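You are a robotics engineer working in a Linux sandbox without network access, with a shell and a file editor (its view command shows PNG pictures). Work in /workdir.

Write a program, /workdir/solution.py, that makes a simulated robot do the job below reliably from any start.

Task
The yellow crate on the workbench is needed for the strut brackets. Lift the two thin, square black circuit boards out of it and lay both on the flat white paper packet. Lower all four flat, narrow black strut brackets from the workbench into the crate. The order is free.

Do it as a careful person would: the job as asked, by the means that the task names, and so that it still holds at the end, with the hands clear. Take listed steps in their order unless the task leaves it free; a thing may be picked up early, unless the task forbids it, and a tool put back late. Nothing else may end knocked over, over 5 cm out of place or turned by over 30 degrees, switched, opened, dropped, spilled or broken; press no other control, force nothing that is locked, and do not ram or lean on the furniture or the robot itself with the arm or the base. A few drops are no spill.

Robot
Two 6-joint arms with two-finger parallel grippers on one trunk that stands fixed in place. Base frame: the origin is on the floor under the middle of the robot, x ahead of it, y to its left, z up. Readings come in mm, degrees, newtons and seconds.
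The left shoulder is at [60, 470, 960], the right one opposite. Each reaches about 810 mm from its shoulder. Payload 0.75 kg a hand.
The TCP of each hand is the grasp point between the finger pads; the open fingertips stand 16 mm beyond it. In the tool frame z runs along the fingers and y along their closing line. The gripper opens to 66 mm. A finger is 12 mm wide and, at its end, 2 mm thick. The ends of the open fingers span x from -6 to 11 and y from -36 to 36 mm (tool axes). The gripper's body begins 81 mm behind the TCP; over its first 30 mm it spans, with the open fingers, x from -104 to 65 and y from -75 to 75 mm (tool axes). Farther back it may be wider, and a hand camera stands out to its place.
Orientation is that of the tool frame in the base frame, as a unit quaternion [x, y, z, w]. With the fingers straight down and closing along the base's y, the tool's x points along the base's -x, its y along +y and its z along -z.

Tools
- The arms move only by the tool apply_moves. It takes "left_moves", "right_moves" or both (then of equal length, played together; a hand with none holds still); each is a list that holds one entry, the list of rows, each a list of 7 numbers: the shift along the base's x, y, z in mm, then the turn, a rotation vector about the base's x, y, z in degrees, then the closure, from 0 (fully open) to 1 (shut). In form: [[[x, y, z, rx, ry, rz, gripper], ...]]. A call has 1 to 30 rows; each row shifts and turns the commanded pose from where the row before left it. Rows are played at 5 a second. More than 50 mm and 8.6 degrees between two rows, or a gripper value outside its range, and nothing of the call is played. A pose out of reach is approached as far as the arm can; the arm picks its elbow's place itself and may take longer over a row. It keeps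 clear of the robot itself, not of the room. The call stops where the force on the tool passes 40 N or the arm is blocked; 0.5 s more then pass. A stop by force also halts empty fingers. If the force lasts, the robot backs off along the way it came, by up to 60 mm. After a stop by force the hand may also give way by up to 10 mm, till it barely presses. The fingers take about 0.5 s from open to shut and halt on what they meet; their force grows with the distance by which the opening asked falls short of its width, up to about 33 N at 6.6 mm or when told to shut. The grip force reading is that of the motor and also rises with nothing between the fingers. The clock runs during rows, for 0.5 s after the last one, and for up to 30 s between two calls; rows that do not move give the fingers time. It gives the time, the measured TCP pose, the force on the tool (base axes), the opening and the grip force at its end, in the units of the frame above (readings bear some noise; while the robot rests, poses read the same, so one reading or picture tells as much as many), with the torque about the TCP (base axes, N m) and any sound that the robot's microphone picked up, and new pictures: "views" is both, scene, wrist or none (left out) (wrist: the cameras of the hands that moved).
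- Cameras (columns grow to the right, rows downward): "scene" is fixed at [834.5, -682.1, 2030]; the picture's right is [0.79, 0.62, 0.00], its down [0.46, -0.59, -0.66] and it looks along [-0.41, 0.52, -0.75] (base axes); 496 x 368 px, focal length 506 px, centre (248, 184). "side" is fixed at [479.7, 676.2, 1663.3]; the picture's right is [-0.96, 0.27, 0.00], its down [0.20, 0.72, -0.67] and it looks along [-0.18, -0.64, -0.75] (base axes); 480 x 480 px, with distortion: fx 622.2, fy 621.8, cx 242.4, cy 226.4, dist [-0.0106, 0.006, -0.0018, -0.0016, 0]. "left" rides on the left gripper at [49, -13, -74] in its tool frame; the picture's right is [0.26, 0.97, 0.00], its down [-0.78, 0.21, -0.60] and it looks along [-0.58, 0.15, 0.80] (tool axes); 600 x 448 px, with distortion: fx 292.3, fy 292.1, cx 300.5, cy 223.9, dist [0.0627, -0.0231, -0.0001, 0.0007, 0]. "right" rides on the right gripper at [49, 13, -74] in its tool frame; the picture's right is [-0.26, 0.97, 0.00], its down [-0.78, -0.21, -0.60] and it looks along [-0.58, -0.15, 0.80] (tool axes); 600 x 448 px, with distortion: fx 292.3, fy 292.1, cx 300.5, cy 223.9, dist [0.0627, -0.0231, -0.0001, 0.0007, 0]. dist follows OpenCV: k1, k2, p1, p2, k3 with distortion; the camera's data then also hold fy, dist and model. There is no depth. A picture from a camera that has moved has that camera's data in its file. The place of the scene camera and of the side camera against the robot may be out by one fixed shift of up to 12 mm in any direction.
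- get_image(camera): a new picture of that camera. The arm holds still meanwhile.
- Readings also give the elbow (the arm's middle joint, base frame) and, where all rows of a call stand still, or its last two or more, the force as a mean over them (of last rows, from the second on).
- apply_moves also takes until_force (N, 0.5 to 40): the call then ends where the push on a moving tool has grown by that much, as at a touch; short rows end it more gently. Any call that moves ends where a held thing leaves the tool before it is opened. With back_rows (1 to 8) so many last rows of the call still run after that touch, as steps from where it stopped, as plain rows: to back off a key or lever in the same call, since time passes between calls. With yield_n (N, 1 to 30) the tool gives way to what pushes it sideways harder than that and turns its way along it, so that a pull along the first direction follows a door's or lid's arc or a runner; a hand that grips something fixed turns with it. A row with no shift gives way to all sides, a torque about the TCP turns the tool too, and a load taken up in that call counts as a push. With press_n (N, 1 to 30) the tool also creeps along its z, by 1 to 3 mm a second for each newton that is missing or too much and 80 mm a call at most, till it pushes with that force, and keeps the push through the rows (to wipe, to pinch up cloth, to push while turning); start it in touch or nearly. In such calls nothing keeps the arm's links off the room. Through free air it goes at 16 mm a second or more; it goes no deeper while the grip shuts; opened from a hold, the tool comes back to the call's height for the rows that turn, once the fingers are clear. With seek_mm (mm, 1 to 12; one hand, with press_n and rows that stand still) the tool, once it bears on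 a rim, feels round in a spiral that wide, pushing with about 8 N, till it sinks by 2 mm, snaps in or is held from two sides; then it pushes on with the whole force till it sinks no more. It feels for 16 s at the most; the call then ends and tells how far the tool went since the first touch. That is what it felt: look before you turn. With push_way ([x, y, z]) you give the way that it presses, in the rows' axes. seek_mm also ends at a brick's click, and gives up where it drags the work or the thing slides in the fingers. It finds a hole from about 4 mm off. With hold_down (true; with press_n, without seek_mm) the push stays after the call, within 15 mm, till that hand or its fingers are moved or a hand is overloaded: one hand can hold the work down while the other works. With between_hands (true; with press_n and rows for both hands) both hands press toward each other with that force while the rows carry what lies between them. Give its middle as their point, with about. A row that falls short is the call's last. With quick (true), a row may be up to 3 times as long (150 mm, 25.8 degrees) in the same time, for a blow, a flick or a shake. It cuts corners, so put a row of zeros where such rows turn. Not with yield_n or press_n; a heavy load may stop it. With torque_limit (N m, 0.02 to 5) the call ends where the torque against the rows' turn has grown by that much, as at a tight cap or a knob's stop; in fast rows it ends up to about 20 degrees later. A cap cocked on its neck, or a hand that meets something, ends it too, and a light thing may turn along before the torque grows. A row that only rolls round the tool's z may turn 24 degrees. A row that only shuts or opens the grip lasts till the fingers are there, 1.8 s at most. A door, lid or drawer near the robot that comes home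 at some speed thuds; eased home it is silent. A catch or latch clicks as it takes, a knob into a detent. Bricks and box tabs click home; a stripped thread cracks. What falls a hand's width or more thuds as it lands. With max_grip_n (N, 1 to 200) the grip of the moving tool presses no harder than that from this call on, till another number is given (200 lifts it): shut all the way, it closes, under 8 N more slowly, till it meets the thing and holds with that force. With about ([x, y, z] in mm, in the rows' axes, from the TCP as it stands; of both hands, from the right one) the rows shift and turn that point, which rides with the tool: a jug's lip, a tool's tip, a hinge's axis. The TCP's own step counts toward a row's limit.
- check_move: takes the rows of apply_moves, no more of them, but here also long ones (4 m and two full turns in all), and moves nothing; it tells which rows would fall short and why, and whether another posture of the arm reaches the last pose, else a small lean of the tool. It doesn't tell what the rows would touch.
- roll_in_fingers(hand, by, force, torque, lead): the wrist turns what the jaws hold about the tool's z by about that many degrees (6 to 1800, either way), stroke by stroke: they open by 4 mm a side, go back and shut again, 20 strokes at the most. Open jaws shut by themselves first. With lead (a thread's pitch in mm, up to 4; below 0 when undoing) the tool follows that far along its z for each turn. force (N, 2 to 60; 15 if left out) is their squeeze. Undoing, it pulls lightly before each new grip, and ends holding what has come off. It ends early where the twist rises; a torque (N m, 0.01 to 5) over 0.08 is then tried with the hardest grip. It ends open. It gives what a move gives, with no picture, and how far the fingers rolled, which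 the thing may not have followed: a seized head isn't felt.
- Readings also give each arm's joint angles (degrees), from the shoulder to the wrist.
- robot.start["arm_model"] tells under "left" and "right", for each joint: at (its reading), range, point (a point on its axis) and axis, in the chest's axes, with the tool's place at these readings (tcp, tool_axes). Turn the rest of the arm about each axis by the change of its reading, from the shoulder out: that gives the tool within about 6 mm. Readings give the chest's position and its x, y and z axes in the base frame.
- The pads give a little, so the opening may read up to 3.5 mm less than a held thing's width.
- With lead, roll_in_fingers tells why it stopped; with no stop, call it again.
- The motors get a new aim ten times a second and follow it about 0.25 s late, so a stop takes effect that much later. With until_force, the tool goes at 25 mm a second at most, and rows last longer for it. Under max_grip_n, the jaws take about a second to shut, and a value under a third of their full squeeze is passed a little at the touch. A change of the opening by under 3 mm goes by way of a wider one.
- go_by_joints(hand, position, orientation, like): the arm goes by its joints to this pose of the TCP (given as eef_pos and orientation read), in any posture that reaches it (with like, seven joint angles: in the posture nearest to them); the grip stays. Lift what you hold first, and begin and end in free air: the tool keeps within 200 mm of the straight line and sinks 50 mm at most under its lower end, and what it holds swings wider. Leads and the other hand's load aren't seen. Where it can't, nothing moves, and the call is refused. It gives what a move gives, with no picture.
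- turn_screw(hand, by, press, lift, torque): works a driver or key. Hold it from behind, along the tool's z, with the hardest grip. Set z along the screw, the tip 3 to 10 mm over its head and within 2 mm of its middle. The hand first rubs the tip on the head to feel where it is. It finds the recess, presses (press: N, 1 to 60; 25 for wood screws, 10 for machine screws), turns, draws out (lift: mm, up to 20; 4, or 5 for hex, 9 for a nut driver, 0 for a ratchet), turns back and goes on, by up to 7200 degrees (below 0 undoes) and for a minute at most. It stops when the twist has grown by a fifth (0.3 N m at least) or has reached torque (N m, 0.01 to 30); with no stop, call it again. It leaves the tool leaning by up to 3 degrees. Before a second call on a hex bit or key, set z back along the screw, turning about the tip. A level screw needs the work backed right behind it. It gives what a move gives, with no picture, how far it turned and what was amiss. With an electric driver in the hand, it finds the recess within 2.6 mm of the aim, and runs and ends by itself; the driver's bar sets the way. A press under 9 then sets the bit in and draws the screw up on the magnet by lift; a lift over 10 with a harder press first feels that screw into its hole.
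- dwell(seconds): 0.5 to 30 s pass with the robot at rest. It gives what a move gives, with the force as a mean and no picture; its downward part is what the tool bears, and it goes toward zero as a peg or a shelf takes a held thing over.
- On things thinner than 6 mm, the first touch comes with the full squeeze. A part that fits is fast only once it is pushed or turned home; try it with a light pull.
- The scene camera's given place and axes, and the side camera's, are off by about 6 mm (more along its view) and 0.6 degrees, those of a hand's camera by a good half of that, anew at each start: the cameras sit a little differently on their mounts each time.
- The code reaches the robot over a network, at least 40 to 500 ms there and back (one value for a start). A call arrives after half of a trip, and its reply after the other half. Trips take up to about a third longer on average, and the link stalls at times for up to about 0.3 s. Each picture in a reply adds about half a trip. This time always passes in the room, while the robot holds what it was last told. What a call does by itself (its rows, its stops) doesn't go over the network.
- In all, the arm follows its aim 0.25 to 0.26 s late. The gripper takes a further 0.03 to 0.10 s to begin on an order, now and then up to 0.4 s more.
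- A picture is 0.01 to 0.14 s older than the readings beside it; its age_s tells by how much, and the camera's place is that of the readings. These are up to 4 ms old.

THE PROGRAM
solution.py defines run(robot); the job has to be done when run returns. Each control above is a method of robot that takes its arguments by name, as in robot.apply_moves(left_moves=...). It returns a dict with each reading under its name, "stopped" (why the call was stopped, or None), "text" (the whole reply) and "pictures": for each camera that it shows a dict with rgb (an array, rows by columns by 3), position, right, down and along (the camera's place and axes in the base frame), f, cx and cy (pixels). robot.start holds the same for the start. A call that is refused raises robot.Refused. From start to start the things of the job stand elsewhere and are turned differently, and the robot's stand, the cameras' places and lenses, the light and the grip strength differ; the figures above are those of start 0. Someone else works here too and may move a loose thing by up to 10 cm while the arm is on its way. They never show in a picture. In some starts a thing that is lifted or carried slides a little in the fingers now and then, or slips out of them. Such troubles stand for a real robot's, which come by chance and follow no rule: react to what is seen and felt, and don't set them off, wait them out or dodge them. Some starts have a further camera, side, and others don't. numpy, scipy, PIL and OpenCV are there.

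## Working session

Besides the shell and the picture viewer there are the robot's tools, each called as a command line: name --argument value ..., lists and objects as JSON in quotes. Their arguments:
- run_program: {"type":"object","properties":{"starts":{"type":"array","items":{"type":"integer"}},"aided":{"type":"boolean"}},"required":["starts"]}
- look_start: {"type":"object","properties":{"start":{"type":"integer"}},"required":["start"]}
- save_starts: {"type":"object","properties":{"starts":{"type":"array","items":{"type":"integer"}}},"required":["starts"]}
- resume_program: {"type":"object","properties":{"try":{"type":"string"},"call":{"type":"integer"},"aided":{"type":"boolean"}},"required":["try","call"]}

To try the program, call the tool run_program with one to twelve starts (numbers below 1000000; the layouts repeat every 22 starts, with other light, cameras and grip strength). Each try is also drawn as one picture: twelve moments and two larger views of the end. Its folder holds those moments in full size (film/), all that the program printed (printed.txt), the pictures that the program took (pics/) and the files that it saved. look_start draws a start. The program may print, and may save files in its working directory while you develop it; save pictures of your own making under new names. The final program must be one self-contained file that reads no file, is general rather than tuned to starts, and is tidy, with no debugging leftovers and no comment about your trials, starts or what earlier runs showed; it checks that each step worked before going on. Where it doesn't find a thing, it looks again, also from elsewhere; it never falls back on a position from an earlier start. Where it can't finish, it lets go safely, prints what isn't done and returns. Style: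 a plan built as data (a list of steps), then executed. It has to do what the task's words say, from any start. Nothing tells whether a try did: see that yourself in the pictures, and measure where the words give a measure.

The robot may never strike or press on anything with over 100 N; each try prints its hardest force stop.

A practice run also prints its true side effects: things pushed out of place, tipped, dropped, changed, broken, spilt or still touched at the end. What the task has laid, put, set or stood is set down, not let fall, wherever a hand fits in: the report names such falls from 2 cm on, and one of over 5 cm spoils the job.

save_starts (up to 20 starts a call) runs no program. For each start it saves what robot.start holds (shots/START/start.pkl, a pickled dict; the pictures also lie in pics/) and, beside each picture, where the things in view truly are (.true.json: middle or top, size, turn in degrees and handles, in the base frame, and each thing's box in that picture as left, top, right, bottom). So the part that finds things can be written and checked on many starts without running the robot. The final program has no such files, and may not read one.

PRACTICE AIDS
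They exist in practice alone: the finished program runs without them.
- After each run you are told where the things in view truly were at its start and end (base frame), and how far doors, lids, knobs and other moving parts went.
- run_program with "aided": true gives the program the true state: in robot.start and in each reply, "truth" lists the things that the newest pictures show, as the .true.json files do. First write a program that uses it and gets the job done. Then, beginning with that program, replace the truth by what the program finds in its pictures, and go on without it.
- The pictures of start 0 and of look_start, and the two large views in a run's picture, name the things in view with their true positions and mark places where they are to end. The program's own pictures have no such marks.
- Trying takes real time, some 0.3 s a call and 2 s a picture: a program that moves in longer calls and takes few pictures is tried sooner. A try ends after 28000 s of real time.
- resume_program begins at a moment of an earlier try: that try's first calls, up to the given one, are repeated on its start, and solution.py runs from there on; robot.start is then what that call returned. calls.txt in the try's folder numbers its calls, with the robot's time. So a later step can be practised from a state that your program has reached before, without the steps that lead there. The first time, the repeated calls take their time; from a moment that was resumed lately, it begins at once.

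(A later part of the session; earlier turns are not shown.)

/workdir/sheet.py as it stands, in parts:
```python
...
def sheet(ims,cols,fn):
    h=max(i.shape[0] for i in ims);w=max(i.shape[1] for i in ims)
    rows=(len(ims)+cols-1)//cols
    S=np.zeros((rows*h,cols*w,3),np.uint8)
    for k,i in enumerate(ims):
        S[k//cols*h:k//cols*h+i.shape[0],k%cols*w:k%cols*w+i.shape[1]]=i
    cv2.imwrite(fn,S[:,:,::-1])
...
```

```bash
cd /workdir && cat src/c_arm.py src/d_plan.py
```

```text
# --------------------------------------------------------------------------------------- arm

class Load(NamedTuple):
    """A held part, with the middle of its underside and its axes in the hand's frame."""
    thing: Thing
    middle: np.ndarray
    axes: np.ndarray

    @property
    def corners(self):
        return self.thing.kind.corners @ self.axes.T + self.middle

    def distance(self, points):
        """How far points are from it, allowing for its sinking in the fingers."""
        local = (points - self.middle) @ self.axes
        return np.maximum((np.abs(local[..., :2]) - self.thing.kind.half).max(axis=-1), -local[..., 2] - 8)


class Arm:
    """One arm: its kinematics, its soft joints and its hand camera."""

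    # A moving joint trails its command by about this much; the shoulder also sags.
    FRICTION = np.array([0.14, 1.1, 0.35, 0.1, 0.12, 0.1])
    SAG = np.array([0.0, -0.22, -0.3, 0.0, 0.05, 0.0])
    FULL_STRETCH = 6.0       # stay this far short of the straight arm

    def __init__(self, robot, side, world):
        self.robot, self.side, self.world = robot, side, world
        self.slot = world.arm_slots[side]
        start = robot.start
        model = start["arm_model"][side]
        real = [k for k, axis in enumerate(model["axis"]) if any(axis)]
        chest = np.array(start["chest position"])
        self.model_joints = np.array(model["at"])[real]
        self.limits = np.array(model["range"])[real]
        self.pivots = np.array(model["point"])[real] + chest
        self.spindles = np.array(model["axis"])[real]
        self.spindles /= np.linalg.norm(self.spindles, axis=1, keepdims=True)
        self.model_axes = Rotation.from_matrix(np.array(model["tool_axes"]).T).as_matrix()
        self.model_tip = np.array(model["tcp"]) + chest + self.model_axes @ TIP
        self.shoulder, elbow, wrist = self.pivots[[1, 2, 4]]
        self.upper_arm = np.linalg.norm(elbow - self.shoulder)
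        self.forearm = np.linalg.norm(wrist - elbow)
        self.hand_length = np.linalg.norm(self.model_tip - wrist)
        self.longest = self.upper_arm + self.forearm - self.FULL_STRETCH

        self.joints = self.model_joints
        self.read(start)
        self.friction, self.sag, self.lead = self.FRICTION.copy(), self.SAG.copy(), self.SAG.copy()
        self.command, self.command_is_sure = self.tool_at(self.joints + self.lead), True
        self.closure = max(1 - self.opening / FULL_OPENING, 0.0)
        self.load = None
        self.rest_pose = np.array([self.shoulder[0] + 240, self.shoulder[1], BENCH_Z + 240, 0, 0, 0])
        tip, axes = self.chain(self.joints)[:2]
        camera = View(start["pictures"][side])
        self.eye, self.eye_axes = (camera.eye - tip) @ axes, axes.T @ camera.axes
        self.eye_checked, self.tint = False, None
        self.joints_at_look = self.joints
        world.trust_position(self.slot, self.error_effect()[:3])

    # ---- kinematics

    def chain(self, joints):
        """Fingertip, tool axes, Jacobian and joint places for joint angles."""
        turns = turn(self.spindles * (joints - self.model_joints)[:, None])
        rotation, shift, spindles, pivots = np.eye(3), np.zeros(3), [], []
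        for spindle, pivot, step in zip(self.spindles, self.pivots, turns):
            spindles.append(rotation @ spindle)
            pivots.append(rotation @ pivot + shift)
            shift, rotation = shift + rotation @ (pivot - step @ pivot), rotation @ step
        tip, spindles, pivots = rotation @ self.model_tip + shift, np.array(spindles), np.array(pivots)
        jacobian = np.vstack([np.radians(np.cross(spindles, tip - pivots)).T, spindles.T])
        return tip, rotation @ self.model_axes, jacobian, pivots

    def tool_at(self, joints):
        tip, axes = self.chain(joints)[:2]
        return tip - axes @ TIP, axes

    def solve(self, tip, axes, joints):
        """Joint angles, near the given ones, for a fingertip place and tool axes."""
        weights, joints = np.array([1, 1, 1, 0.3, 0.3, 0.3]), joints.copy()
        for _ in range(60):
            at, turned, jacobian, _ = self.chain(joints)
            error = np.r_[tip - at, turn_of(axes @ turned.T)] * weights
            jacobian = jacobian * weights[:, None]
            step = np.linalg.solve(jacobian.T @ jacobian + 1e-3 * np.eye(6), jacobian.T @ error)
            joints += step * min(1, 10 / (np.abs(step).max() + 1e-9))
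            if np.abs(step).max() < 0.005:
                break
        return joints

    def hand(self):
        """Where the fingertips really are, and the tool's axes."""
        error = self.world.mean[self.slot]
        tip, axes = self.chain(self.joints + error[:6])[:2]
        return tip + UP * error[6] + error[7:10], turn(error[10:]) @ axes

    def error_effect(self):
        """How the hand shifts and turns with each part of the arm's error."""
        jacobian = self.chain(self.joints + self.world.mean[self.slot][:6])[2]
        return np.c_[jacobian, np.r_[UP, 0, 0, 0], np.eye(6)]

    def bearing(self, xy):
        offset = np.asarray(xy)[..., :2] - self.shoulder[:2]
        return np.degrees(np.arctan2(offset[..., 1], offset[..., 0]))

    @property
    def pose(self):
        tip, axes = self.hand()
        yaw, pitch, roll = Rotation.from_matrix(axes @ FINGERS_DOWN).as_euler("ZYX", degrees=True)
        return np.r_[tip, self.bearing(tip) + wrap(yaw - self.bearing(tip)), -pitch, roll]

    def posture(self, poses):
        """For hand poses: the wrist's distance from the shoulder, and the bend of the wrist."""
        fingers = axes_of(poses)[..., 2]
        wrist = poses[..., :3] - self.hand_length * fingers
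        span = wrist - self.shoulder
        stretch = np.linalg.norm(span, axis=-1)
        cosine = (self.forearm ** 2 + stretch ** 2 - self.upper_arm ** 2) / (2 * self.forearm * stretch)
        rise = np.arcsin(span[..., 2] / stretch) - np.arccos(np.clip(cosine, -1, 1))
        outward = (heading(self.bearing(wrist)) * fingers[..., :2]).sum(axis=-1)
        return stretch, np.degrees(np.arccos(np.cos(rise) * outward + np.sin(rise) * fingers[..., 2]))

    def strain(self, poses):
        """A cost that grows as hand poses near the arm's limits. Near full stretch the elbow's
        friction also reads as a force that may stop a move."""
        stretch, bend = self.posture(poses)
        beyond, twist = stretch - self.longest, np.abs(poses[..., 3] - self.bearing(poses))
        excesses = ((beyond + 35) / 20, (beyond + 7) / 2,
                    (bend - self.limits[4, 1] + 12) / 2, (twist - 145) / 4)
        return 3 * ramp(beyond, -23, -8) + sum(np.maximum(excess, 0) ** 2 for excess in excesses)

    def joints_for(self, pose, near):
        """The joint readings that put the hand at a pose, tilted outward if it must be."""
        error = self.world.mean[self.slot]
        tip, axes = pose[:3], axes_of(pose)
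        across = np.r_[heading(self.bearing(tip) - 90), 0]
        for _ in range(200):
            if np.linalg.norm(tip - self.hand_length * axes[:, 2] - self.shoulder) < self.longest + 1:
                break
            axes = turn(0.25 * across) @ axes
        else:
            raise Setback("a place is out of the arm's reach")
        joints = self.solve(tip - UP * error[6] - error[7:10], turn(-error[10:]) @ axes,
                            near + error[:6]) - error[:6]
        return np.clip(joints, self.limits[:, 0] + 2, self.limits[:, 1] - 2)

    # ---- motion

    def read(self, reply):
        axes = Rotation.from_quat(reply[self.side + "_orientation"]).as_matrix()
        near = np.delete(reply[self.side + "_joint angles"], 2)
        self.joints = self.solve(reply[self.side + "_eef_pos"] + axes @ TIP, axes, near)
        self.opening = reply[self.side + "_opening"]

    def send(self, aims, rest=1, **options):
        """Play rows through commanded joint angles; raise if the robot cuts them short."""
        rows = []
        for aim in aims:
            tcp, axes = self.tool_at(aim)
            step = np.r_[tcp - self.command[0], turn_of(axes @ self.command[1].T)]
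            parts = int(max(np.linalg.norm(step[:3]) / 45, np.linalg.norm(step[3:]) / 8)) + 1
            rows += [[*(step / parts).tolist(), self.closure]] * parts
            self.command = tcp, axes
        rows += [[0.0] * 6 + [self.closure]] * rest
        for first in range(0, len(rows), 30):
            reply = self.robot.apply_moves(**{self.side + "_moves": [rows[first:first + 30]]},
                                           views="none", **options)
            self.read(reply)
            if reply["stopped"] or "out of reach" in reply["text"]:
                self.lead, self.command_is_sure = self.sag.copy(), False
                self.command = self.tool_at(self.joints + self.lead)
                raise Setback(reply["stopped"] or "a place is out of the arm's reach")
        if len(aims):
            self.lead = aims[-1] - self.joints

    def drive(self, path, in_free_air=True):
        """Go through joint angles. Each joint's command leads by the friction that it has to
        overcome; what the joints miss in free air improves that lead. After a stop, which resets
        the command, it tells instead where the command stands."""
        moved_from, direction, aims = self.joints.copy(), np.zeros(6), []
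        resting = np.r_[self.lead[0], self.sag[1], self.lead[2:]]
        for joints in path:
            moving = np.abs(joints - moved_from) > 0.08
            direction[moving] = np.sign(joints - moved_from)[moving]
            moved_from[moving] = joints[moving]
            aims.append(joints + np.where(direction, self.sag + direction * self.friction, resting))
        self.send(aims)
        if in_free_air and not self.command_is_sure:
            self.lead, self.command_is_sure = aims[-1] - path[-1], True
            self.command = self.tool_at(self.joints + self.lead)
        elif in_free_air:
            missed = np.clip(path[-1] - self.joints, -1, 1)
            self.sag += 0.65 * missed * np.abs(direction)
            self.friction = np.clip(self.friction + 0.2 * missed * direction, 0, 2 * self.FRICTION)

    def move(self, *poses, step=20.0, in_free_air=True):
        """Go along straight lines through hand poses."""
        path, here = [self.joints], self.pose
        for pose in poses:
            change = pose - here
            count = int(max(np.linalg.norm(change[:3]) / step, np.linalg.norm(change[3:]) / 6)) + 1
            for k in range(count):
                path.append(self.joints_for(here + change * (k + 1) / count, path[-1]))
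            here = pose
        if poses:
            self.drive(path[1:], in_free_air)

    def settle(self, pose, height):
        """Halt over a pose, with every joint but the shoulder where it will be in that pose."""
        for _ in range(5):
            goal = self.joints_for(pose, self.joints)
            effect, astray = self.chain(goal)[2], self.joints - goal
            shift, tilt = (effect @ (astray * [1, 0, 1, 1, 1, 1])).reshape(2, 3) @ turn(UP * pose[3])
            high_enough = abs(effect[2, 1] * astray[1] - height) < 4
            if high_enough and (np.abs([*shift, *tilt]) < [2.5, 1, 2.5, 0.35, 1.5, 2]).all():
                return
            goal[1] = self.joints[1] if high_enough else goal[1] + height / effect[2, 1]
            self.drive(np.linspace(self.joints, goal, 3)[1:])

    def touch_down(self, pose):
        """Lower the settled hand with the shoulder alone, which keeps it level, till it sinks no
        more. Return how high over the pose it touched; it is left pressing lightly."""
        aim = self.joints + self.lead
        landing = self.joints_for(pose, self.joints)[1] + self.sag[1] + self.friction[1]
        for nudge in range(6):
            before, start = self.pose[2], aim.copy()
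            aim[1] = landing + 0.2 + 0.6 * nudge
            self.send(np.linspace(start, aim, 2 if nudge else 6)[1:])
            if nudge and before - self.pose[2] < 0.8:
                return self.pose[2] - pose[2]
        raise Setback("the hand met nothing where it should touch")

    def ease(self):
        """Stop pressing."""
        self.send([self.joints + self.sag], rest=0)

    def set_opening(self, opening):
        self.closure = float(np.clip(1 - opening / FULL_OPENING, 0, 1))
        self.send([], rest=3)

    def grip(self, force):
        self.closure = 1.0
        self.send([], rest=6, max_grip_n=force)

    @property
    def held(self):
        return [self.load.thing] if self.load else []

    def holds(self, kind):
        return -7 < self.opening + 1 - kind.width < 5

    def take(self, thing):
        """Note that the closed fingers hold a part, which they have centred and lined up."""
        tip, axes = self.hand()
        yaw = self.pose[3] + wrap(thing.place[2] - self.pose[3] + 45, 360) // 90 * 90
        middle = (np.r_[thing.xy, max(thing.base, tip[2] - 4)] - tip) @ axes * [1, 0, 1]
        self.load = Load(thing, middle, axes.T @ turn(UP * yaw))
        thing.known, thing.misses = False, []

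    def load_place(self):
        """The place (x, y, yaw) over which the held part is."""
        tip, axes = self.hand()
        along = axes @ self.load.axes[:, 0]
        return np.r_[(tip + axes @ self.load.middle)[:2], np.degrees(np.arctan2(along[1], along[0]))]

    # ---- sight

    def place_camera(self, view):
        tip, axes = self.hand()
        view.eye, view.axes = tip + axes @ self.eye, axes @ self.eye_axes

    def blank_out_hand(self, view):
        """Hide the fingers and their load in a view that is placed in the hand's frame."""
        for side in (-1, 1):
            view.blank_out(finger_hull(side, self.opening, 1.5 if self.eye_checked else 6, 72))
        if self.load:
            slack = np.array([[x, y, 0] for x in (-10, 10) for y in (-4, 4)])
            view.blank_out((self.load.corners[:, None] + slack).reshape(-1, 3))

    def look(self):
        """Take a picture with the hand camera and update the world from it."""
        view = View(self.robot.get_image(camera=self.side)["pictures"][self.side], self.tint)
        view.eye, view.axes, self.tint = self.eye, self.eye_axes, view.tint
        if not self.eye_checked and not self.load and view.place_by_fingertips(self.opening):
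            self.eye, self.eye_axes, self.eye_checked = view.eye, view.axes, True
        view.eye, view.axes = self.eye, self.eye_axes
        self.blank_out_hand(view)
        self.world.let_drift(self.slot, np.linalg.norm(self.joints - self.joints_at_look))
        self.joints_at_look = self.joints
        self.world.observe(view, self, self.held)
        return view

    def blank_out_in(self, view):
        """Hide this arm in the view of a fixed camera."""
        tip, axes, _, pivots = self.chain(self.joints)
        cube = np.array([[x, y, z] for x in (-1, 1) for y in (-1, 1) for z in (-1, 1)])
        bodies = [finger_hull(side, self.opening, 12) @ axes.T + tip for side in (-1, 1)]
        bodies += [np.where(cube < 0, np.subtract(low, 12), np.add(high, 12)) @ axes.T + tip
                   for low, high in HAND_BOXES]
        bodies += [np.concatenate([pivots[a] + 40 * cube, pivots[b] + 40 * cube])
                   for a, b in ((1, 2), (2, 4), (4, 5))]
        for body in bodies:
            if view.depth(body).min() > 20:
                view.blank_out(body)


# ---------------------------------------------------------------------------------- planning

TRAVEL_Z = RIM_Z + 25        # the fingertips' height between places
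CARRY_Z = BENCH_Z + 38       # their height with a board, wherever the crate allows
FEASIBLE = 18.0              # the highest cost of a pose that is still gone to
EASY_REACH = 596.0           # a crate farther from the shoulder leaves the hand no room in it
RELEASE = 7.0                # how far the jaws open to let a part go


@dataclass
class Aim:
    """A hand pose that belongs to a thing, and follows it as its estimate gets better."""
    anchor: Thing
    anchor_place: np.ndarray
    planned: np.ndarray
    opening: float
    cost: float

    @property
    def pose(self):
        x, y, yaw = carried(self.planned[[0, 1, 3]], self.anchor_place, self.anchor.place)
        return np.r_[x, y, self.planned[2], yaw, self.planned[4:]]

    @property
    def stale(self):
        return (not self.anchor.known or not self.anchor.world.crate.known
                or np.linalg.norm(self.anchor.place - self.anchor_place) > 10)


def minimise(cost, low, high):
    """Sample ever more narrowly round the best parameters so far; return them and their cost."""
    random = np.random.default_rng(0)
    best, spread = (low + high) / 2, (high - low) / 3
    for _ in range(7):
        trials = np.clip(best + random.normal(size=(90, len(best))) * spread, low, high)
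        trials[0] = best
        costs = cost(trials)
        best, spread = trials[costs.argmin()], spread * 0.65
    return best, costs.min()


class Planner:
    """Chooses hand poses that the arm reaches with ease and that keep clear of things."""

    def __init__(self, arm):
        self.arm, self.world = arm, arm.world

    def clearance(self, poses, opening, thing):
        """For hand poses: the gap between a thing and the hand or its load."""
        kind, load = thing.kind, self.arm.load
        points = at_heights(along_outline(kind.outline, 6), kind.height)
        if kind is CRATE:
            inside = along_outline(CRATE_OPENING, 6)
            points = np.r_[points, at_heights(inside, kind.height), at_heights(inside[::2], 35, 8)]
        local = (thing.to_world(points) - poses[:, None, :3]) @ axes_of(poses)
        gap = hand_distance(local, opening)
        return (np.minimum(gap, load.distance(local)) if load else gap).min(axis=1)

    def crowding(self, poses, opening, ignore=None):
        """A cost for hand poses that bring the hand or its load near the crate or a part."""
        cost = np.zeros(len(poses))
        for thing in (self.world.crate, *self.world.parts):
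            near = thing.margin(poses).max() > (-130 if thing.kind is CRATE else -50)
            if near and thing.known and thing is not ignore:
                toll = (np.maximum(6.5 - self.clearance(poses, opening, thing), 0) / 2) ** 2
                cost += 7 * np.tanh(toll / 20) if thing.heaped else toll
        return cost

    def aim_near(self, anchor, spot, yaw, freedom, opening, ground, judge=None, ignore=None):
        """The best pose in which the hand, or its load, touches the ground near a spot.
        Freedom tells how far it may stray: along and across the yaw, in yaw, and in roll."""
        yaw = self.arm.bearing(spot) + wrap(yaw - self.arm.bearing(spot))
        lowest = np.array([[x, y * opening / 2, 0] for x in (-4.8, 4.8) for y in (-1, 1)])
        lowest = np.r_[lowest, self.arm.load.corners] if self.arm.load else lowest

        def poses_of(trials):
            along, across, skew, roll, lean = trials.T
            xy = spot + along[:, None] * heading(yaw) + across[:, None] * heading(yaw + 90)
            poses = np.c_[xy, np.zeros(len(xy)), yaw + skew, lean, roll]
            poses[:, 2] = ground - (axes_of(poses)[:, 2] @ lowest.T).min(axis=1)
            return poses

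        def cost(trials):
            poses = poses_of(trials)
            return (((trials[:, :4] / freedom) ** 2).sum(axis=1) + ((poses[:, 4] - 8) / 14) ** 2
                    + ((poses[:, 3] - self.arm.bearing(spot)) / 100) ** 2 + self.arm.strain(poses)
                    + self.crowding(poses, opening, ignore) + (judge(poses) if judge else 0))

        best, least = minimise(cost, np.r_[np.negative(freedom), -14], np.r_[freedom, 36])
        return Aim(anchor, anchor.place.copy(), poses_of(best[None])[0], opening, least)

    def grasps(self, part):
        """Poses that straddle a part. Each miss makes all of them dearer, those like it most."""
        kind = part.kind
        freedom, step = ((9, 1.5, 8, 0.4), 90) if kind is BOARD else ((12, 2, 10, 6), 180)

        def judge(poses):
            return sum(5 + 4 * np.exp(-(((poses[:, :2] - miss[:2]) / 10) ** 2).sum(axis=1)
                                      - (wrap(poses[:, 3] - miss[3], 180) / 30) ** 2) for miss in part.misses)

        return [self.aim_near(part, part.xy, part.place[2] + quarter, freedom,
                              kind.width + 2 * kind.play, part.base, judge, ignore=part)
                for quarter in range(0, 360, step)]

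    def pokes(self, part):
        """Poses that put the shut fingertips on top of a part."""
        return [self.aim_near(part, part.xy, part.place[2] + half, (*(0.55 * part.kind.half), 90, 20), 0,
                              part.base + part.kind.top, ignore=part) for half in (0, 180)]

    def freeing_shift(self, part):
        """A short shift after which the hand has room to take a part."""
        crate, packet, place = self.world.crate, self.world.packet, part.place.copy()
        if crate.margin(place) > 0:
            return crate.xy - place[:2]
        in_the_way = [crate] if packet.margin(place) > 0 else [crate, packet]

        def cost(shift):
            part.place[:2] += shift
            corners = part.to_world(part.kind.corners)
            blocked = any(thing.margin(corners).max() > 0 for thing in in_the_way)
            least = np.inf if blocked else min(aim.cost for aim in self.grasps(part))
            part.place[:] = place
            return least

        return min(40 * heading(np.arange(0, 360, 45)), key=cost)

    def set_downs(self, target):
        """Poses that lay the held part on the packet or on the crate's floor, level if possible."""
        load, in_crate = self.arm.load, target.kind is CRATE
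        slots = grid([-31, 31], [-17, 17] if in_crate else [0]).reshape(-1, 2)
        freedom = (14, 9, 45, 9) if in_crate else (20, 16, 45, 9)

        def judge(poses):
            axes = axes_of(poses)
            corners = poses[:, None, :3] + load.corners @ axes.transpose(0, 2, 1)
            tilt = np.degrees(np.arccos(np.clip(axes[:, 2] @ load.axes[:, 2], -1, 1)))
            overhang = np.maximum(11 - target.margin(corners).min(axis=1), 0)
            askew = np.sin(np.radians(poses[:, 3] - target.place[2])) ** 2
            return (tilt / 12) ** 2 + (3 * askew if in_crate else (overhang / 3) ** 2)

        spots = target.to_world(at_heights(slots, 0))[:, :2]
        return [self.aim_near(target, spot, yaw, freedom, self.arm.opening + RELEASE,
                              self.world.ground(spot), judge)
                for spot in spots for yaw in target.place[2] + np.arange(0, 360, 90)
                if abs(wrap(yaw - self.arm.bearing(spot))) < 100]

    def nearer_side(self):
        """The direction from the crate's middle to its long wall on the arm's side."""
        crate = self.world.crate
        return np.sign(crate.to_local(self.arm.shoulder)[1]) * heading(crate.place[2] + 90)

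    def wall_grips(self, crate):
        """Poses that straddle the rim of that wall."""
        spot = crate.xy + self.nearer_side() * (CRATE.half[1] - 1.5)
        return [self.aim_near(crate, spot, crate.place[2] + half, (35, 0.1, 0.1, 0.1), 26, RIM_Z - 14,
                              ignore=crate) for half in (0, 180)]

    def helpful_slide(self):
        """A shift that brings the crate within easy reach, as far as the things beside it allow."""
        crate, shift = self.world.crate, np.zeros(2)
        beside = [thing.to_world(thing.kind.corners)[:, :2] for thing in self.world.things[1:]
                  if thing.known and crate.margin(thing.xy) < 0]
        while crate.known and np.linalg.norm(crate.xy + shift - self.arm.shoulder[:2]) > EASY_REACH:
            if np.linalg.norm(shift) > 90 or any(crate.margin(xy - shift).max() > -14 for xy in beside):
                break
            shift += 2 * self.nearer_side()
        return shift

    def way_up(self, pose, opening, ignore=None):
        """Poses from a low one up to the height of travel: straight up, unless the arm's reach
        makes the hand lean more and draw back."""
        changes = np.stack(np.meshgrid([0, 3, 6, 10, 15], [0, -3, 3], [0, 1.5, 3, 5]), axis=-1)
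        back, aside, tilt = changes.reshape(-1, 3).T
        bearing, way = self.arm.bearing(pose), [pose]
        outward = heading(bearing - pose[3])
        while way[-1][2] < TRAVEL_Z - 1:
            rise = min(14, TRAVEL_Z - way[-1][2])
            shift = -back[:, None] * heading(bearing) + aside[:, None] * heading(bearing + 90)
            poses = raised(way[-1], rise) + np.c_[shift * (len(way) > 1), 0 * tilt, 0 * tilt,
                                                  tilt[:, None] * outward]
            cost = (back / 12) ** 2 + (aside / 5) ** 2 + (tilt / 5) ** 2 + self.arm.strain(poses)
            way.append(poses[(cost + self.crowding(poses, opening, ignore)).argmin()])
        return way

    def low_way(self, start, end):
        """Poses from over one pose to over another: out of the crate straight across its long
        wall, then down as soon as the crate allows."""
        crate, way = self.world.crate, [start.copy()]
        if crate.margin(start) > 0:
            here, there = crate.to_local(start[:3]), crate.to_local(end[:3])
            here[1] = np.clip(there[1], -CRATE.half[1] - 35, CRATE.half[1] + 35)
            way = np.linspace(start, np.r_[crate.to_world(here), start[3:]], 6)
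        way, heights = np.r_[way, np.linspace(way[-1], end, 16)[1:]], np.linspace(TRAVEL_Z, CARRY_Z, 12)
        for pose in way:
            column = raised(pose, heights[:, None] - pose[2])
            clear = np.cumprod(self.clearance(column, self.arm.opening, crate) > 13)
            pose[2] = heights[max(clear.sum() - 1, 0)]
        way[:, 2] = [way[max(k - 1, 0):, 2].max() for k in range(len(way))]
        return way

    def lookout(self, xy, height, swing=0.0, past_load=False):
        """A pose from which the hand camera sees a point on the bench, steeply and past the
        fingers, or off to the side where a load does not hide it."""
        yaw, point = self.arm.bearing(xy) + swing, np.r_[xy, BENCH_Z]
        side = -np.sign(self.arm.eye[1])
        sight = [-0.1, 0.5 * side, 0.86] if past_load else [-0.31, 0.065 * side, 0.95]

        def poses_of(trials):
            level = np.ones(len(trials))
            return np.c_[xy + trials[:, :2], level * (BENCH_Z + height), level * yaw, trials[:, 2], 0 * level]

        def cost(trials):
            poses = poses_of(trials)
            axes = axes_of(poses)
            ray = point - poses[:, :3] - axes @ self.arm.eye
            ray /= np.linalg.norm(ray, axis=1, keepdims=True)
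            astray = (ray[:, None] @ axes)[:, 0] - sight
            return (((astray / 0.07) ** 2).sum(axis=1) + ((ray[:, :2] / 0.3) ** 2).sum(axis=1)
                    + ((poses[:, 4] - 5) / 15) ** 2 + self.arm.strain(poses))

        best = minimise(cost, np.array([-250, -250, -5]), np.array([250, 250, 40]))[0]
        return poses_of(best[None])[0]
```

```bash
cd /workdir && cat src/e_job.py src/z_debug.py
```

```text
# --------------------------------------------------------------------------------------- job

LOOK_HEIGHT, HOVER = 41.0, 13.0      # heights over an aim at which the hand halts on its way down
SQUEEZE = 12.0                       # in newtons


class Job:
    """The actions that the plan is made of."""

    def __init__(self, robot):
        self.robot, self.world = robot, World()
        self.arms = [Arm(robot, side, self.world) for side in ("left", "right")]
        self.use(self.arms[0])
        self.targets = {BOARD: self.world.packet, BRACKET: self.world.crate}
        self.chosen = self.surveyed = self.reviewed = False
        self.crate_home = None       # where the crate stood, while it is slid away from there
        self.last_grasp = None

    def use(self, arm):
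        self.arm, self.planner = arm, Planner(arm)

    # ---- getting about

    def rise(self, ignore=None):
        arm = self.arm
        if arm.pose[2] < TRAVEL_Z - 12:
            arm.move(*self.planner.way_up(arm.pose, arm.opening, ignore)[1:], step=15)

    def travel(self, pose):
        self.rise()
        self.arm.move(pose, step=30)

    def way_up_from(self, aim):
        return self.planner.way_up(aim.pose, aim.opening, None if self.arm.load else aim.anchor)

    def descend(self, aim, height=LOOK_HEIGHT):
        low, high = aim.pose[2] + height, self.arm.pose[2] + 7
        self.arm.move(*[pose for pose in self.way_up_from(aim)[::-1] if low < pose[2] < high], step=10)

    def hover(self, aim):
        self.descend(aim, HOVER + 7)
        self.arm.settle(aim.pose, HOVER)

    def carry_low(self, aim):
        """Carry a board to over an aim close to the bench, for only its thin edges are held."""
        arm = self.arm
        if self.world.crate.margin(arm.pose) > 0:
            self.rise()
        arm.move(*self.planner.low_way(arm.pose, self.way_up_from(aim)[2]))

    def sees(self, thing):
        self.arm.look()
        return thing.in_sight

    def close_in(self, aim):
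        """Bring the hand to just over an aim, unless the camera shows that the aim is stale."""
        arm, anchor = self.arm, aim.anchor
        if anchor.kind is PACKET:
            self.carry_low(aim)
        else:
            self.travel(self.way_up_from(aim)[-1])
        if not arm.load:
            arm.set_opening(aim.opening)
        sightings = [self.sees(anchor)]
        for lower in () if arm.load else (self.descend, self.hover):
            if not aim.stale:
                lower(aim)
                sightings.append(self.sees(anchor))
        anchor.known &= any(sightings[-2:])
        if not aim.stale:
            self.descend(aim)
            self.hover(aim)
        return not aim.stale

    def approach(self, things, aims_at):
        """Choose the best aim at some things and go to it; choose anew if they have moved."""
        crate = self.world.crate
        for attempt in range(4):
            thing = self.find(things)[0]
            if thing.lies_on(crate, -5):
                self.look_at(crate.xy, 135)
            elif attempt:
                self.look_at(thing.xy, 135, past_load=True)
            self.find([crate])
            aims = [aim for thing in self.find(things) for aim in aims_at(thing)]
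            aim = min(aims, key=lambda aim: aim.cost)
            if aim.cost > FEASIBLE:
                raise NoRoom(f"the hand has no room at the {aim.anchor.kind.name}")
            if self.close_in(aim):
                return aim
        raise Setback(f"the {things[0].kind.name} keeps turning up elsewhere")

    # ---- finding things

    def scan_room(self):
        """Find roughly, with the fixed cameras, the things whose places are not known."""
        world = self.world
        for camera in ("side", "scene"):
            if camera in self.robot.start["pictures"]:
                view = View(self.robot.get_image(camera=camera)["pictures"][camera])
                for arm in self.arms:
                    arm.blank_out_in(view)
                world.discover(view, CRATE, np.array([450.0, 0.0]), 600)
                for kind in KINDS[1:] if world.crate.known else ():
                    world.discover(view, kind, world.crate.xy, 420 if kind is PACKET else 320, self.arm.held)

    def look_at(self, xy, height, swing=0.0, past_load=False):
        self.travel(self.planner.lookout(xy, height, swing, past_load and self.arm.load))
        if not self.arm.load and self.arm.opening < FULL_OPENING - 3:
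            self.arm.set_opening(FULL_OPENING)
        return self.arm.look()

    def find(self, things):
        """Those of some things whose places are known; if none is, look round until one is."""
        world = self.world
        last = things[0].xy
        lookouts = [(last, 160, 0), *[(world.crate.xy, 130, swing) for swing in (0, -45, 45)],
                    (last, 200, -30), (last, 200, 30),
                    *[(last + 120 * heading(angle), 180, 0) for angle in range(0, 360, 60)]]
        lookouts.insert(1 if self.arm.load else 6, None)     # a load hides much from the hand camera
        for lookout in lookouts:
            if any(thing.known for thing in things):
                break
            if lookout:
                self.look_at(*lookout, past_load=True)
            else:
                self.travel(self.arm.rest_pose)
                self.scan_room()
        found = [thing for thing in things if thing.known]
        if not found:
            raise Setback(f"no {things[0].kind.name} is to be seen")
        return found

    def look_for_crate(self):
        """Where the fixed cameras do not show the crate, search with each hand camera in turn."""
        for inward, distance in ((50, 480), (50, 340), (15, 420)):
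            for arm in self.arms:
                if not self.world.crate.known:
                    self.use(arm)
                    shoulder = arm.shoulder[:2]
                    self.look_at(shoulder + distance * heading(-inward * np.sign(shoulder[1])), 240)
                    self.withdraw()
        if not self.world.crate.known:
            raise Setback("the crate is not to be seen")

    def choose_arm(self):
        """See where the work is, take the arm nearer to it, and move the other one away."""
        world = self.world
        self.scan_room()
        if not (world.crate.known and world.packet.known):
            for arm in self.arms:
                arm.move(arm.rest_pose, step=30)
            self.scan_room()
        self.look_for_crate()
        places = np.array([thing.xy for thing in world.things if thing.known])
        nearer, farther = sorted(self.arms, key=lambda arm: np.linalg.norm(
            places - arm.shoulder[:2], axis=1).max())
        if np.linalg.norm(farther.pose[:2] - farther.rest_pose[:2]) > 50:
            farther.move(farther.rest_pose, step=30)
        self.use(nearer)
        self.chosen = True

    def survey(self):
        """Look the work over with the hand camera, which also shows the arm's own error."""
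        world = self.world
        crate = world.crate.xy
        beside = world.packet.xy if world.packet.known else crate + [150, 0]
        for thing in world.things:
            if not thing.known:
                world.mean[thing.slot][:2] = crate if thing.kind is BOARD else (crate + beside) / 2
            thing.known = False
        brackets = np.mean([bracket.xy for bracket in world.all(BRACKET)], axis=0)
        self.look_at(brackets, 170, -20)
        self.look_at(brackets, 110, 25)
        self.look_at(beside, 130, 0)
        self.look_at(crate, 140, -25)
        self.find([world.crate])
        self.find([world.packet])
        if not self.arm.eye_checked:
            raise Setback("the hand camera has not seen its fingertips clearly")
        self.surveyed = True

    # ---- handling

    def pick(self, parts):
        arm = self.arm
        aim = self.approach(parts, self.planner.grasps)
        part = aim.anchor
        part.misses.append(aim.pose)
        if arm.touch_down(aim.pose) > (15 if part.fallen else 5):        # a fallen part may lie on another
            raise Setback(f"a finger came down on something beside the {part.kind.name}")
        arm.grip(SQUEEZE)
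        if not arm.holds(part.kind):
            arm.set_opening(aim.opening)
            raise Setback(f"the fingers missed the {part.kind.name}")
        arm.take(part)
        self.last_grasp, self.reviewed = aim, False

    def drag_free(self, parts):
        """Draw a part, with the fingertips on top of it, away from what keeps the hand off it."""
        arm = self.arm
        aim = self.approach(parts, self.planner.pokes)
        part = aim.anchor
        part.misses = []
        shift = self.planner.freeing_shift(part)
        arm.touch_down(aim.pose)
        pressed = raised(arm.pose, -9)
        arm.move(pressed, pressed + [*shift, 0, 0, 0, 0], step=5, in_free_air=False)
        self.world.put(part, part.place + [*shift, 0])
        self.rise(part)
        self.look_at(part.xy, 135)

    def set_down(self, aim):
        """From just over an aim: lower the held part till it rests, let it go, and look."""
        arm, part = self.arm, self.arm.load.thing
        arm.touch_down(aim.pose)
        arm.ease()
        self.world.put(part, arm.load_place())
        arm.load, part.fallen = None, False
        arm.set_opening(aim.opening)
        self.rise(part)
        arm.look()

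    def waiting(self, kind):
        return [part for part in self.world.all(kind)
                if part.fallen or not part.lies_on(self.targets[kind], -5)]

    def fetch(self, kind):
        """Pick up a part that waits, unless a fresh look shows that it is at its target after all."""
        self.find([self.targets[kind]])
        if self.waiting(kind):
            self.find(self.waiting(kind))
        if any(part.known for part in self.waiting(kind)):
            try:
                self.pick(self.waiting(kind))
            except NoRoom:
                self.drag_free(self.waiting(kind))
                raise

    def transfer(self, kind):
        """Bring one more part to its target."""
        if not self.arm.load:
            self.fetch(kind)
        for part in self.arm.held:
            self.set_down(self.approach([self.targets[part.kind]], self.planner.set_downs))

    def put_back(self):
        """Lay a part that cannot be brought to its target down where it was taken from."""
        aim = self.last_grasp
        self.travel(self.way_up_from(aim)[-1])
        self.descend(aim)
        self.hover(aim)
        self.set_down(aim)

    def slide_crate(self, shift):
        """Take the crate by the rim of a wall and slide it over the bench."""
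        arm, crate = self.arm, self.world.crate
        self.look_at(crate.xy, 135)
        aim = min(self.planner.wall_grips(self.find([crate])[0]), key=lambda aim: aim.cost)
        self.travel(raised(aim.pose, 42))
        arm.set_opening(aim.opening)
        arm.look()
        if aim.stale or aim.cost > FEASIBLE:
            raise Setback("the crate's wall is not where the hand can take it")
        arm.move(raised(aim.pose, 22), aim.pose, step=6)
        arm.grip(SQUEEZE)
        try:
            arm.move(arm.pose + [*shift, 0, 0, 0, 0], step=5, in_free_air=False)
            self.world.put(crate, crate.place + [*shift, 0])
        finally:
            arm.set_opening(aim.opening)
        self.rise(crate)
        self.look_at(crate.xy, 135)
        self.find([crate])

    def fetch_crate(self):
        if self.crate_home is None:
            self.crate_home = self.world.crate.xy
        self.slide_crate(self.planner.helpful_slide())

    def return_crate(self):
        crate = self.find([self.world.crate])[0]
        if np.linalg.norm(self.crate_home - crate.xy) > 10:
            self.slide_crate(self.crate_home - crate.xy)
        if np.linalg.norm(self.crate_home - crate.xy) < 12:
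            self.crate_home = None

    def review(self):
        """Look at the bench, the packet and the crate once more for parts that are astray."""
        world = self.world
        for xy, height in (((world.packet.xy + world.crate.xy) / 2, 190), (world.packet.xy, 120)):
            self.look_at(xy, height)
        self.find([world.packet])
        for board in world.all(BOARD):
            board.known = board.in_sight
        view = self.look_at(world.crate.xy, 170)
        self.find([world.crate])
        unseen = [bracket for bracket in world.all(BRACKET) if not bracket.in_sight]
        if unseen:
            for place in world.candidates(view, unseen[0], world.crate.xy, 220):
                if world.crate.margin(place) < -15 and unseen:
                    world.put(unseen.pop(), place)
        self.reviewed = True

    def recover(self):
        """After a setback: note a part that has left the fingers, and get the hand clear."""
        arm = self.arm
        if arm.load:
            arm.send([], rest=3)
            part = arm.load.thing
            if not arm.holds(part.kind):
                self.world.mean[part.slot], part.fallen = arm.load_place(), True
                arm.load = None
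        self.rise()

    def withdraw(self):
        self.travel(self.arm.rest_pose)


@dataclass
class Step:
    name: str
    action: Callable
    is_done: Callable
    attempts: int = 3
    vital: bool = False      # nothing after it can be done without it


def make_plan(job):
    def transfers(kind, words, attempts):
        steps = [Step(words.format(number), lambda: job.transfer(kind),
                      lambda number=number: len(job.waiting(kind)) <= kind.count - number, attempts)
                 for number in range(1, kind.count + 1)]
        return [*steps, Step(f"let go of the {kind.name}", job.put_back,
                             lambda: all(part.kind is not kind for part in job.arm.held))]

    def round_of_transfers(attempts):
        return [*transfers(BOARD, "lay board {} on the packet", attempts),
                *transfers(BRACKET, "lower bracket {} into the crate", attempts)]

    def crate_is_handy():
        return (job.arm.load or not job.waiting(BOARD) + job.waiting(BRACKET)
                or np.linalg.norm(job.planner.helpful_slide()) < 12)

    return [
        Step("find the work and choose an arm", job.choose_arm, lambda: job.chosen, vital=True),
        Step("look the work over", job.survey, lambda: job.surveyed, vital=True),
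        Step("slide the crate within easy reach", job.fetch_crate, crate_is_handy),
        *round_of_transfers(8),
        *round_of_transfers(5),      # a part that could not be taken may have come free meanwhile
        Step("slide the crate back to its place", job.return_crate, lambda: job.crate_home is None),
        Step("check the result", job.review, lambda: job.reviewed, 4),
        Step("withdraw the hand", job.withdraw, lambda: job.arm.pose[2] > job.arm.rest_pose[2] - 25),
    ]


def next_step(plan):
    """The first step that is not done and may still be tried."""
    for step in plan:
        if not step.is_done() and (step.attempts or step.vital):
            return step if step.attempts else None
    return None


def run(robot):
    job = Job(robot)
    plan = make_plan(job)
    while step := next_step(plan):
        step.attempts -= 1
        for action in (step.action, job.recover):
            try:
                action()
                break
            except (Setback, robot.Refused, ValueError, cv2.error) as setback:
                print(f"{step.name}: {setback}")
    undone = dict.fromkeys(step.name for step in plan if not step.is_done())
    print("Not done: " + "; ".join(undone) if undone else "The job is done.")


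# ================= development tail
import sys, time, pickle, traceback
sys.path.insert(0, '/workdir')
from draw import overlay
np.set_printoptions(precision=1, suppress=True, linewidth=220)
NAMES = {'yellow crate': CRATE, 'white packet': PACKET, 'square sensor board': BOARD, 'strut bracket': BRACKET}
DBG = dict(n=0, t=0.0, calls=0, log=[])
def _wrap(cls, name, after):
    f = getattr(cls, name)
    def g(self, *a, **k):
        r = f(self, *a, **k)
        after(self, r, *a, **k)
        return r
    setattr(cls, name, g)
def P(*a):
    with open('debug.txt', 'a') as f: _print('[%d %.0fs]' % (DBG['calls'], DBG['t']), *a, file=f)
_print = print
def print(*a, **k):
    P('>>>', *a); _print('[%d] %s' % (DBG['calls'], a[0][:130]))
def off(arm, pose):
    o = arm.pose - pose
    return np.r_[o[:2] @ turn(UP * pose[3])[:2, :2], o[2], wrap(o[3:])]
_observe = World.observe
def observe(self, view, arm, left_out=()):
    if any(t.kind.count == 1 for t in left_out):
        P('  distrust', [t.kind.name for t in left_out]); return _observe(self, view, arm, left_out)
    DBG.setdefault('looks', []).append(dict(call=DBG['calls'], mean=self.mean.copy(), spread=self.spread.copy(), known=[t.known for t in self.things],
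        joints=arm.joints, opening=arm.opening, eye=arm.eye, eye_axes=arm.eye_axes, side=arm.side, load=arm.load and (self.things.index(arm.load.thing), arm.load.middle, arm.load.axes)))
    _observe(self, view, arm, left_out)
World.observe = observe
def _read(self, r, reply):
    DBG['t'] = reply['time_s']; self.reply = reply
_wrap(Arm, 'read', _read)
def _look(self, view):
    DBG['n'] += 1
    cv2.imwrite('o%03d.jpg' % DBG['n'], overlay(view, self.world, str(DBG['n']))[:, :, ::-1])
    P('look', DBG['n'], self.pose.round().astype(int), ''.join('-ks'[t.known + t.in_sight] for t in self.world.things),
      ' '.join('%s%.2f/%.2f' % q for q in DBG.pop('q', [])))
_wrap(Arm, 'look', _look)
def _follow(self, m, view, thing):
    if m: DBG.setdefault('q', []).append((thing.kind.name[:2], m.quality, m.in_view))
_wrap(World, 'follow', _follow)
def _disc(self, found, *a):
    for t in found: P('  discovered', t.kind.name, self.things.index(t), t.place)
_wrap(World, 'discover', _disc)
_wrap(Arm, 'move', lambda self, r, *poses, **k: poses and P('  move', len(poses), poses[-1], 'off', off(self, poses[-1]), 'lead', self.lead[[1, 2, 4]]))
_wrap(Arm, 'touch_down', lambda self, r, pose, **k: P('  touch', '%.1f' % r, 'off', off(self, pose), 'lead', self.lead[[1, 2, 4]], 'F', self.reply[self.side + '_wrist_force']))
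_wrap(Arm, 'set_opening', lambda self, r, o, **k: P('  opening', '%.1f' % o, self.opening, self.reply[self.side + '_grasp_force']))
_wrap(Arm, 'grip', lambda self, r, f: P('  grip', self.opening, self.reply[self.side + '_grasp_force'], self.pose))
_wrap(Arm, 'settle', lambda self, r, pose, h: P('  settled', off(self, pose), 'lead', self.lead[[1, 2, 4]]))
_wrap(Job, 'approach', lambda self, aim, *o: P(' aim', aim.anchor.kind.name, self.world.things.index(aim.anchor), aim.pose, 'cost %.1f' % aim.cost))
_wrap(Job, 'set_down', lambda self, r, *t: P('PLACED', ' '.join('%d,%d,%d' % tuple(t.place) for t in self.world.things)))
class Proxy:
    def __init__(s, robot): s._r = robot
    def __getattr__(s, n):
        v = getattr(s._r, n)
        if n in ('start', 'Refused'): return v
        def f(**k):
            DBG['calls'] += 1
            if DBG['calls'] > DBG.get('cap', 400): raise KeyError('call cap')
            r = v(**k)
            DBG['log'].append((n, k, r))
            if r.get('stopped') or 'sound' in r: P('  STOP', r.get('stopped'), r.get('sound'))
            return r
        return f
_run = run
def run(robot):
    DBG['log'].append(('start', {}, robot.start))
    t0 = time.time()
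    try: _run(Proxy(robot))
    except Exception: traceback.print_exc(file=sys.stdout)
    pickle.dump(DBG['log'], open('log.pkl', 'wb')); pickle.dump(DBG.get('looks'), open('looks.pkl', 'wb'))
    P('real time %.0f cpu %.0f' % (time.time() - t0, time.process_time()))
```

```bash
cd /workdir && ls runs/037_start118 && cat runs/037_start118/printed.txt | head -20 && ls runs/037_start118/pics | grep png | tr '\n' ' ' && sed -n 1,140p runs/037_start118/calls.txt | cut -c1-110
```

```text
calls.txt
film
film.png
pics
printed.txt
solution.py
lay board 2 on the packet: the packet keeps turning up elsewhere
lay board 1 on the packet: the packet keeps turning up elsewhere
lay board 1 on the packet: the packet keeps turning up elsewhere
The job is done.
000_left.png 000_right.png 000_scene.png 000_side.png 001_side.png 002_scene.png 006_right.png 008_right.png 011_right.png 013_right.png 016_right.png 020_right.png 030_right.png 033_right.png 037_right.png 039_right.png 043_right.png 052_right.png 064_right.png 068_right.png 072_right.png 075_right.png 078_right.png 087_right.png 091_right.png 093_right.png 096_right.png 099_right.png 101_right.png 104_right.png 107_right.png 109_right.png 112_right.png 116_right.png 119_right.png 122_right.png 124_right.png 127_right.png 130_right.png 132_right.png 135_right.png 138_right.png 140_right.png 143_right.png 147_right.png 150_right.png 153_right.png 155_right.png 158_right.png 161_right.png 163_right.png 166_right.png 169_right.png 171_right.png 173_right.png 178_right.png 180_right.png 184_right.png 186_right.png 188_right.png 198_right.png 201_right.png 203_right.png 208_right.png 214_right.png 217_right.png 228_right.png 232_right.png 234_right.png 237_right.png 244_right.png 246_right.png 257_right.png 260_right.png 262_right.png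 266_right.png 273_right.png 275_right.png 289_right.png 292_right.png 294_right.png 298_right.png 306_right.png 308_right.png 318_right.png 321_right.png 324_right.png 333_right.png 335_right.png 337_right.png 339_right.png 1 0.2 s get_image
2 3.2 s get_image
3 7.6 s apply_moves
4 9.8 s apply_moves
5 10.1 s get_image
6 14.4 s apply_moves
7 14.7 s get_image
8 18.1 s apply_moves
9 18.4 s get_image
10 22.3 s apply_moves
11 22.6 s get_image
12 25.6 s apply_moves
13 25.9 s get_image
14 29.6 s apply_moves
15 31.1 s apply_moves
16 31.5 s get_image
17 34.6 s apply_moves
18 37.5 s apply_moves
19 40.4 s apply_moves
20 42.0 s apply_moves
21 43.8 s apply_moves
22 46.6 s apply_moves
23 48.3 s apply_moves
24 48.6 s get_image
25 50.4 s apply_moves
26 50.6 s get_image
27 54.3 s apply_moves
28 56.6 s apply_moves
29 56.9 s get_image
30 60.0 s apply_moves
31 60.3 s get_image
32 62.3 s apply_moves
33 63.7 s apply_moves
34 64.0 s get_image
35 66.5 s apply_moves
36 67.7 s apply_moves
37 70.2 s apply_moves
38 73.1 s apply_moves
39 78.9 s apply_moves
40 79.2 s get_image
41 80.8 s apply_moves
42 82.2 s apply_moves
43 83.8 s apply_moves
44 85.1 s apply_moves
45 87.2 s apply_moves
46 88.3 s apply_moves
47 89.3 s apply_moves
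48 91.0 s apply_moves
49 93.5 s apply_moves
50 93.8 s get_image
51 96.9 s apply_moves
52 98.6 s apply_moves
53 98.9 s get_image
54 102.3 s apply_moves
55 104.8 s apply_moves
56 105.1 s get_image
57 108.1 s apply_moves
58 108.4 s get_image
59 110.3 s apply_moves
60 111.8 s apply_moves
61 112.1 s get_image
62 114.5 s apply_moves
63 115.7 s apply_moves
64 116.9 s apply_moves
65 119.7 s apply_moves
66 122.6 s apply_moves
67 128.1 s apply_moves
68 128.3 s get_image
69 130.7 s apply_moves
70 132.8 s apply_moves
71 133.1 s get_image
72 135.0 s apply_moves
73 135.3 s get_image
74 140.6 s apply_moves
75 140.9 s get_image
76 143.3 s apply_moves
77 145.3 s apply_moves
78 145.6 s get_image
79 147.7 s apply_moves
80 148.0 s get_image
81 153.3 s apply_moves
82 153.6 s get_image
83 155.9 s apply_moves
84 157.9 s apply_moves
85 158.2 s get_image
86 160.2 s apply_moves
87 160.4 s get_image
88 165.7 s apply_moves
89 165.9 s get_image
90 167.7 s apply_moves
91 169.7 s apply_moves
92 171.7 s apply_moves
93 171.9 s get_image
94 177.5 s apply_moves
95 177.8 s get_image
96 180.1 s apply_moves
97 182.1 s apply_moves
98 182.4 s get_image
99 184.6 s apply_moves
100 185.0 s get_image
101 190.2 s apply_moves
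102 190.5 s get_image
103 192.9 s apply_moves
104 194.9 s apply_moves
105 195.2 s get_image
106 197.3 s apply_moves
107 197.6 s get_image
108 202.8 s apply_moves
109 203.2 s get_image
110 205.5 s apply_moves
111 207.5 s apply_moves
112 207.8 s get_image
113 210.0 s apply_moves
114 210.4 s get_image
115 215.7 s apply_moves
116 216.0 s get_image
117 217.8 s apply_moves
118 219.8 s apply_moves
119 221.9 s apply_moves
120 222.2 s get_image
121 227.9 s apply_moves
122 228.2 s get_image
123 230.6 s apply_moves
124 232.6 s apply_moves
125 232.9 s get_image
126 234.8 s apply_moves
127 235.2 s get_image
128 240.5 s apply_moves
129 240.8 s get_image
130 243.1 s apply_moves
131 245.1 s apply_moves
132 245.5 s get_image
133 247.4 s apply_moves
134 247.8 s get_image
135 253.2 s apply_moves
136 253.6 s get_image
137 256.0 s apply_moves
138 258.1 s apply_moves
139 258.3 s get_image
140 260.3 s apply_moves
```

```bash
cd /workdir && cat sheet.py rp.py draw.py | head -120; cat seg.sh; cat scan.py
```

```text
import pickle,numpy as np,cv2,sys
def sheet(ims,cols,fn):
    h=max(i.shape[0] for i in ims);w=max(i.shape[1] for i in ims)
    rows=(len(ims)+cols-1)//cols
    S=np.zeros((rows*h,cols*w,3),np.uint8)
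    for k,i in enumerate(ims):
        S[k//cols*h:k//cols*h+i.shape[0],k%cols*w:k%cols*w+i.shape[1]]=i
    cv2.imwrite(fn,S[:,:,::-1])
if __name__=='__main__':
  for cam in ['scene','left']:
    for a in (0,12):
        ims=[]
        for s in range(a,a+12):
            st=pickle.load(open(f'shots/{s}/start.pkl','rb'))
            im=st['pictures'][cam]['rgb'].copy()
            cv2.putText(im,str(s),(5,20),0,0.7,(255,0,0),2)
            ims.append(im)
        sheet(ims,4 if cam=='scene' else 3,f'v/{cam}_{a}.png')
"""replay of one look of a run: returns view, world, arm as they were before observe"""
import pickle, numpy as np, cv2
import os,importlib;globals().update({k:v for k,v in vars(importlib.import_module(os.environ.get("CORE","core"))).items() if k[0]!="_"})
np.set_printoptions(precision=2,suppress=True,linewidth=200)
class R: pass
_c={}
def load(run):
    if run not in _c:
        _c.clear();_c[run]=(pickle.load(open(f'/workdir/runs/{run}/log.pkl','rb')),pickle.load(open(f'/workdir/runs/{run}/looks.pkl','rb')))
    return _c[run]
def look(run,n):
    L,K=load(run);k=K[n-1];r=R();r.start=L[0][2];w=World();a=Arm(r,k['side'],w)
    w.mean=k['mean'].copy();w.spread=k['spread'].copy()
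    for t,kn in zip(w.things,k['known']): t.known=kn
    a.joints=k['joints'];a.opening=k['opening'];a.eye=k['eye'];a.eye_axes=k.get('eye_axes',a.eye_axes);a.eye_checked=True
    if k['load']: a.load=Load(w.things[k['load'][0]],*k['load'][1:3])
    f=[q for q in K if q['side']==k['side']][0]
    v=View(L[k['call']][2]['pictures'][k['side']],View(L[f['call']][2]['pictures'][k['side']]).tint)
    v.eye,v.axes=a.eye,a.eye_axes
    a.blank_out_hand(v)
    a.place_camera(v)
    return v,w,a
import numpy as np,cv2
def overlay(view,world,text=''):
    im=np.clip(view.rgb,0,255).astype(np.uint8).copy()
    im[view.free<0.5]=(im[view.free<0.5]*0.7+np.array([0,0,60])).astype(np.uint8)
    for k,t in enumerate(world.things):
        if not t.known: continue
        P=t.to_world(t.kind.corners)
        if view.depth(P).min()<5: continue
        px=view.project(P)
        n=len(px)//2
        col=(0,255,0) if t.in_sight else (255,0,0)
        for part in ((px[:n],px[n:]) if t.kind.name=='crate' else (px[n:],)):
            cv2.polylines(im,[(np.clip(part,-3000,3000)*16).astype(np.int32)],True,col,1,cv2.LINE_AA,4)
        c=np.clip(px.mean(0),-3000,3000)
        cv2.putText(im,str(k),(int(c[0]),int(c[1])),0,0.4,(255,0,255),1)
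    cv2.putText(im,text,(5,440),0,0.6,(255,255,0),2)
    return im
seg () 
{ 
    grep -v '^$' runs/$1/debug.txt | awk -v a=$2 -v b=$3 '{if (match($0,/^\[[0-9]+ /)) n=substr($0,2,RLENGTH-2)+0; if(n>=a&&n<=b&&!done)print; if(n>b)done=1}' | cut -c1-175
}
import glob,re,sys
for d in sorted(glob.glob('runs/%s_*'%sys.argv[1])):
    L=open(d+'/debug.txt').read().split('\n')
    first=next((i for i,l in enumerate(L) if ' aim ' in l),len(L))
    late=[re.sub(r'\s+',' ',l)[:42] for l in L[first:] if 'discovered' in l or 'distrust' in l]
    t=[float(re.search(r'touch (\S+)',l).group(1)) for l in L if ' touch ' in l]
    c=[float(re.search(r'cost (\S+)',l).group(1)) for l in L if ' aim ' in l]
    q={k:min([float(x) for l in L if ' look ' in l for x in re.findall(k+r'(\d\.\d\d)/',l)] or [9]) for k in ('cr','pa')}
    print(d[5:],'looks',sum(' look ' in l for l in L),'touch %.1f..%.1f'%(min(t or [0]),max(t or [0])),'cost<=%.0f'%max(c or [0]),q,late)
```

```bash
cd /workdir && python3 - <<'E'
import cv2,sheet
ims=[]
for n in ['052','064','068','072','075','078','087','091','093','096','099','101']:
    im=cv2.imread(f'runs/037_start118/pics/{n}_right.png')[:,:,::-1].copy()
    cv2.putText(im,n,(5,25),0,0.8,(255,0,0),2); ims.append(cv2.resize(im,(500,373)))
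sheet.sheet(ims,4,'v/s.png')
E
cat runs/037_start118/pics/087_right.json
```

```text
{"position": [541.0, -164.7, 988.0], "right": [-0.2332, 0.9682, 0.0905], "down": [0.4124, 0.0142, 0.9109], "along": [0.8807, 0.2497, -0.4025], "f": 292.3, "cx": 300.5, "cy": 223.9, "fy": 292.1, "dist": [0.0627, -0.0231, -0.0001, 0.0007, 0], "model": "radial", "age_s": 0.089}
```

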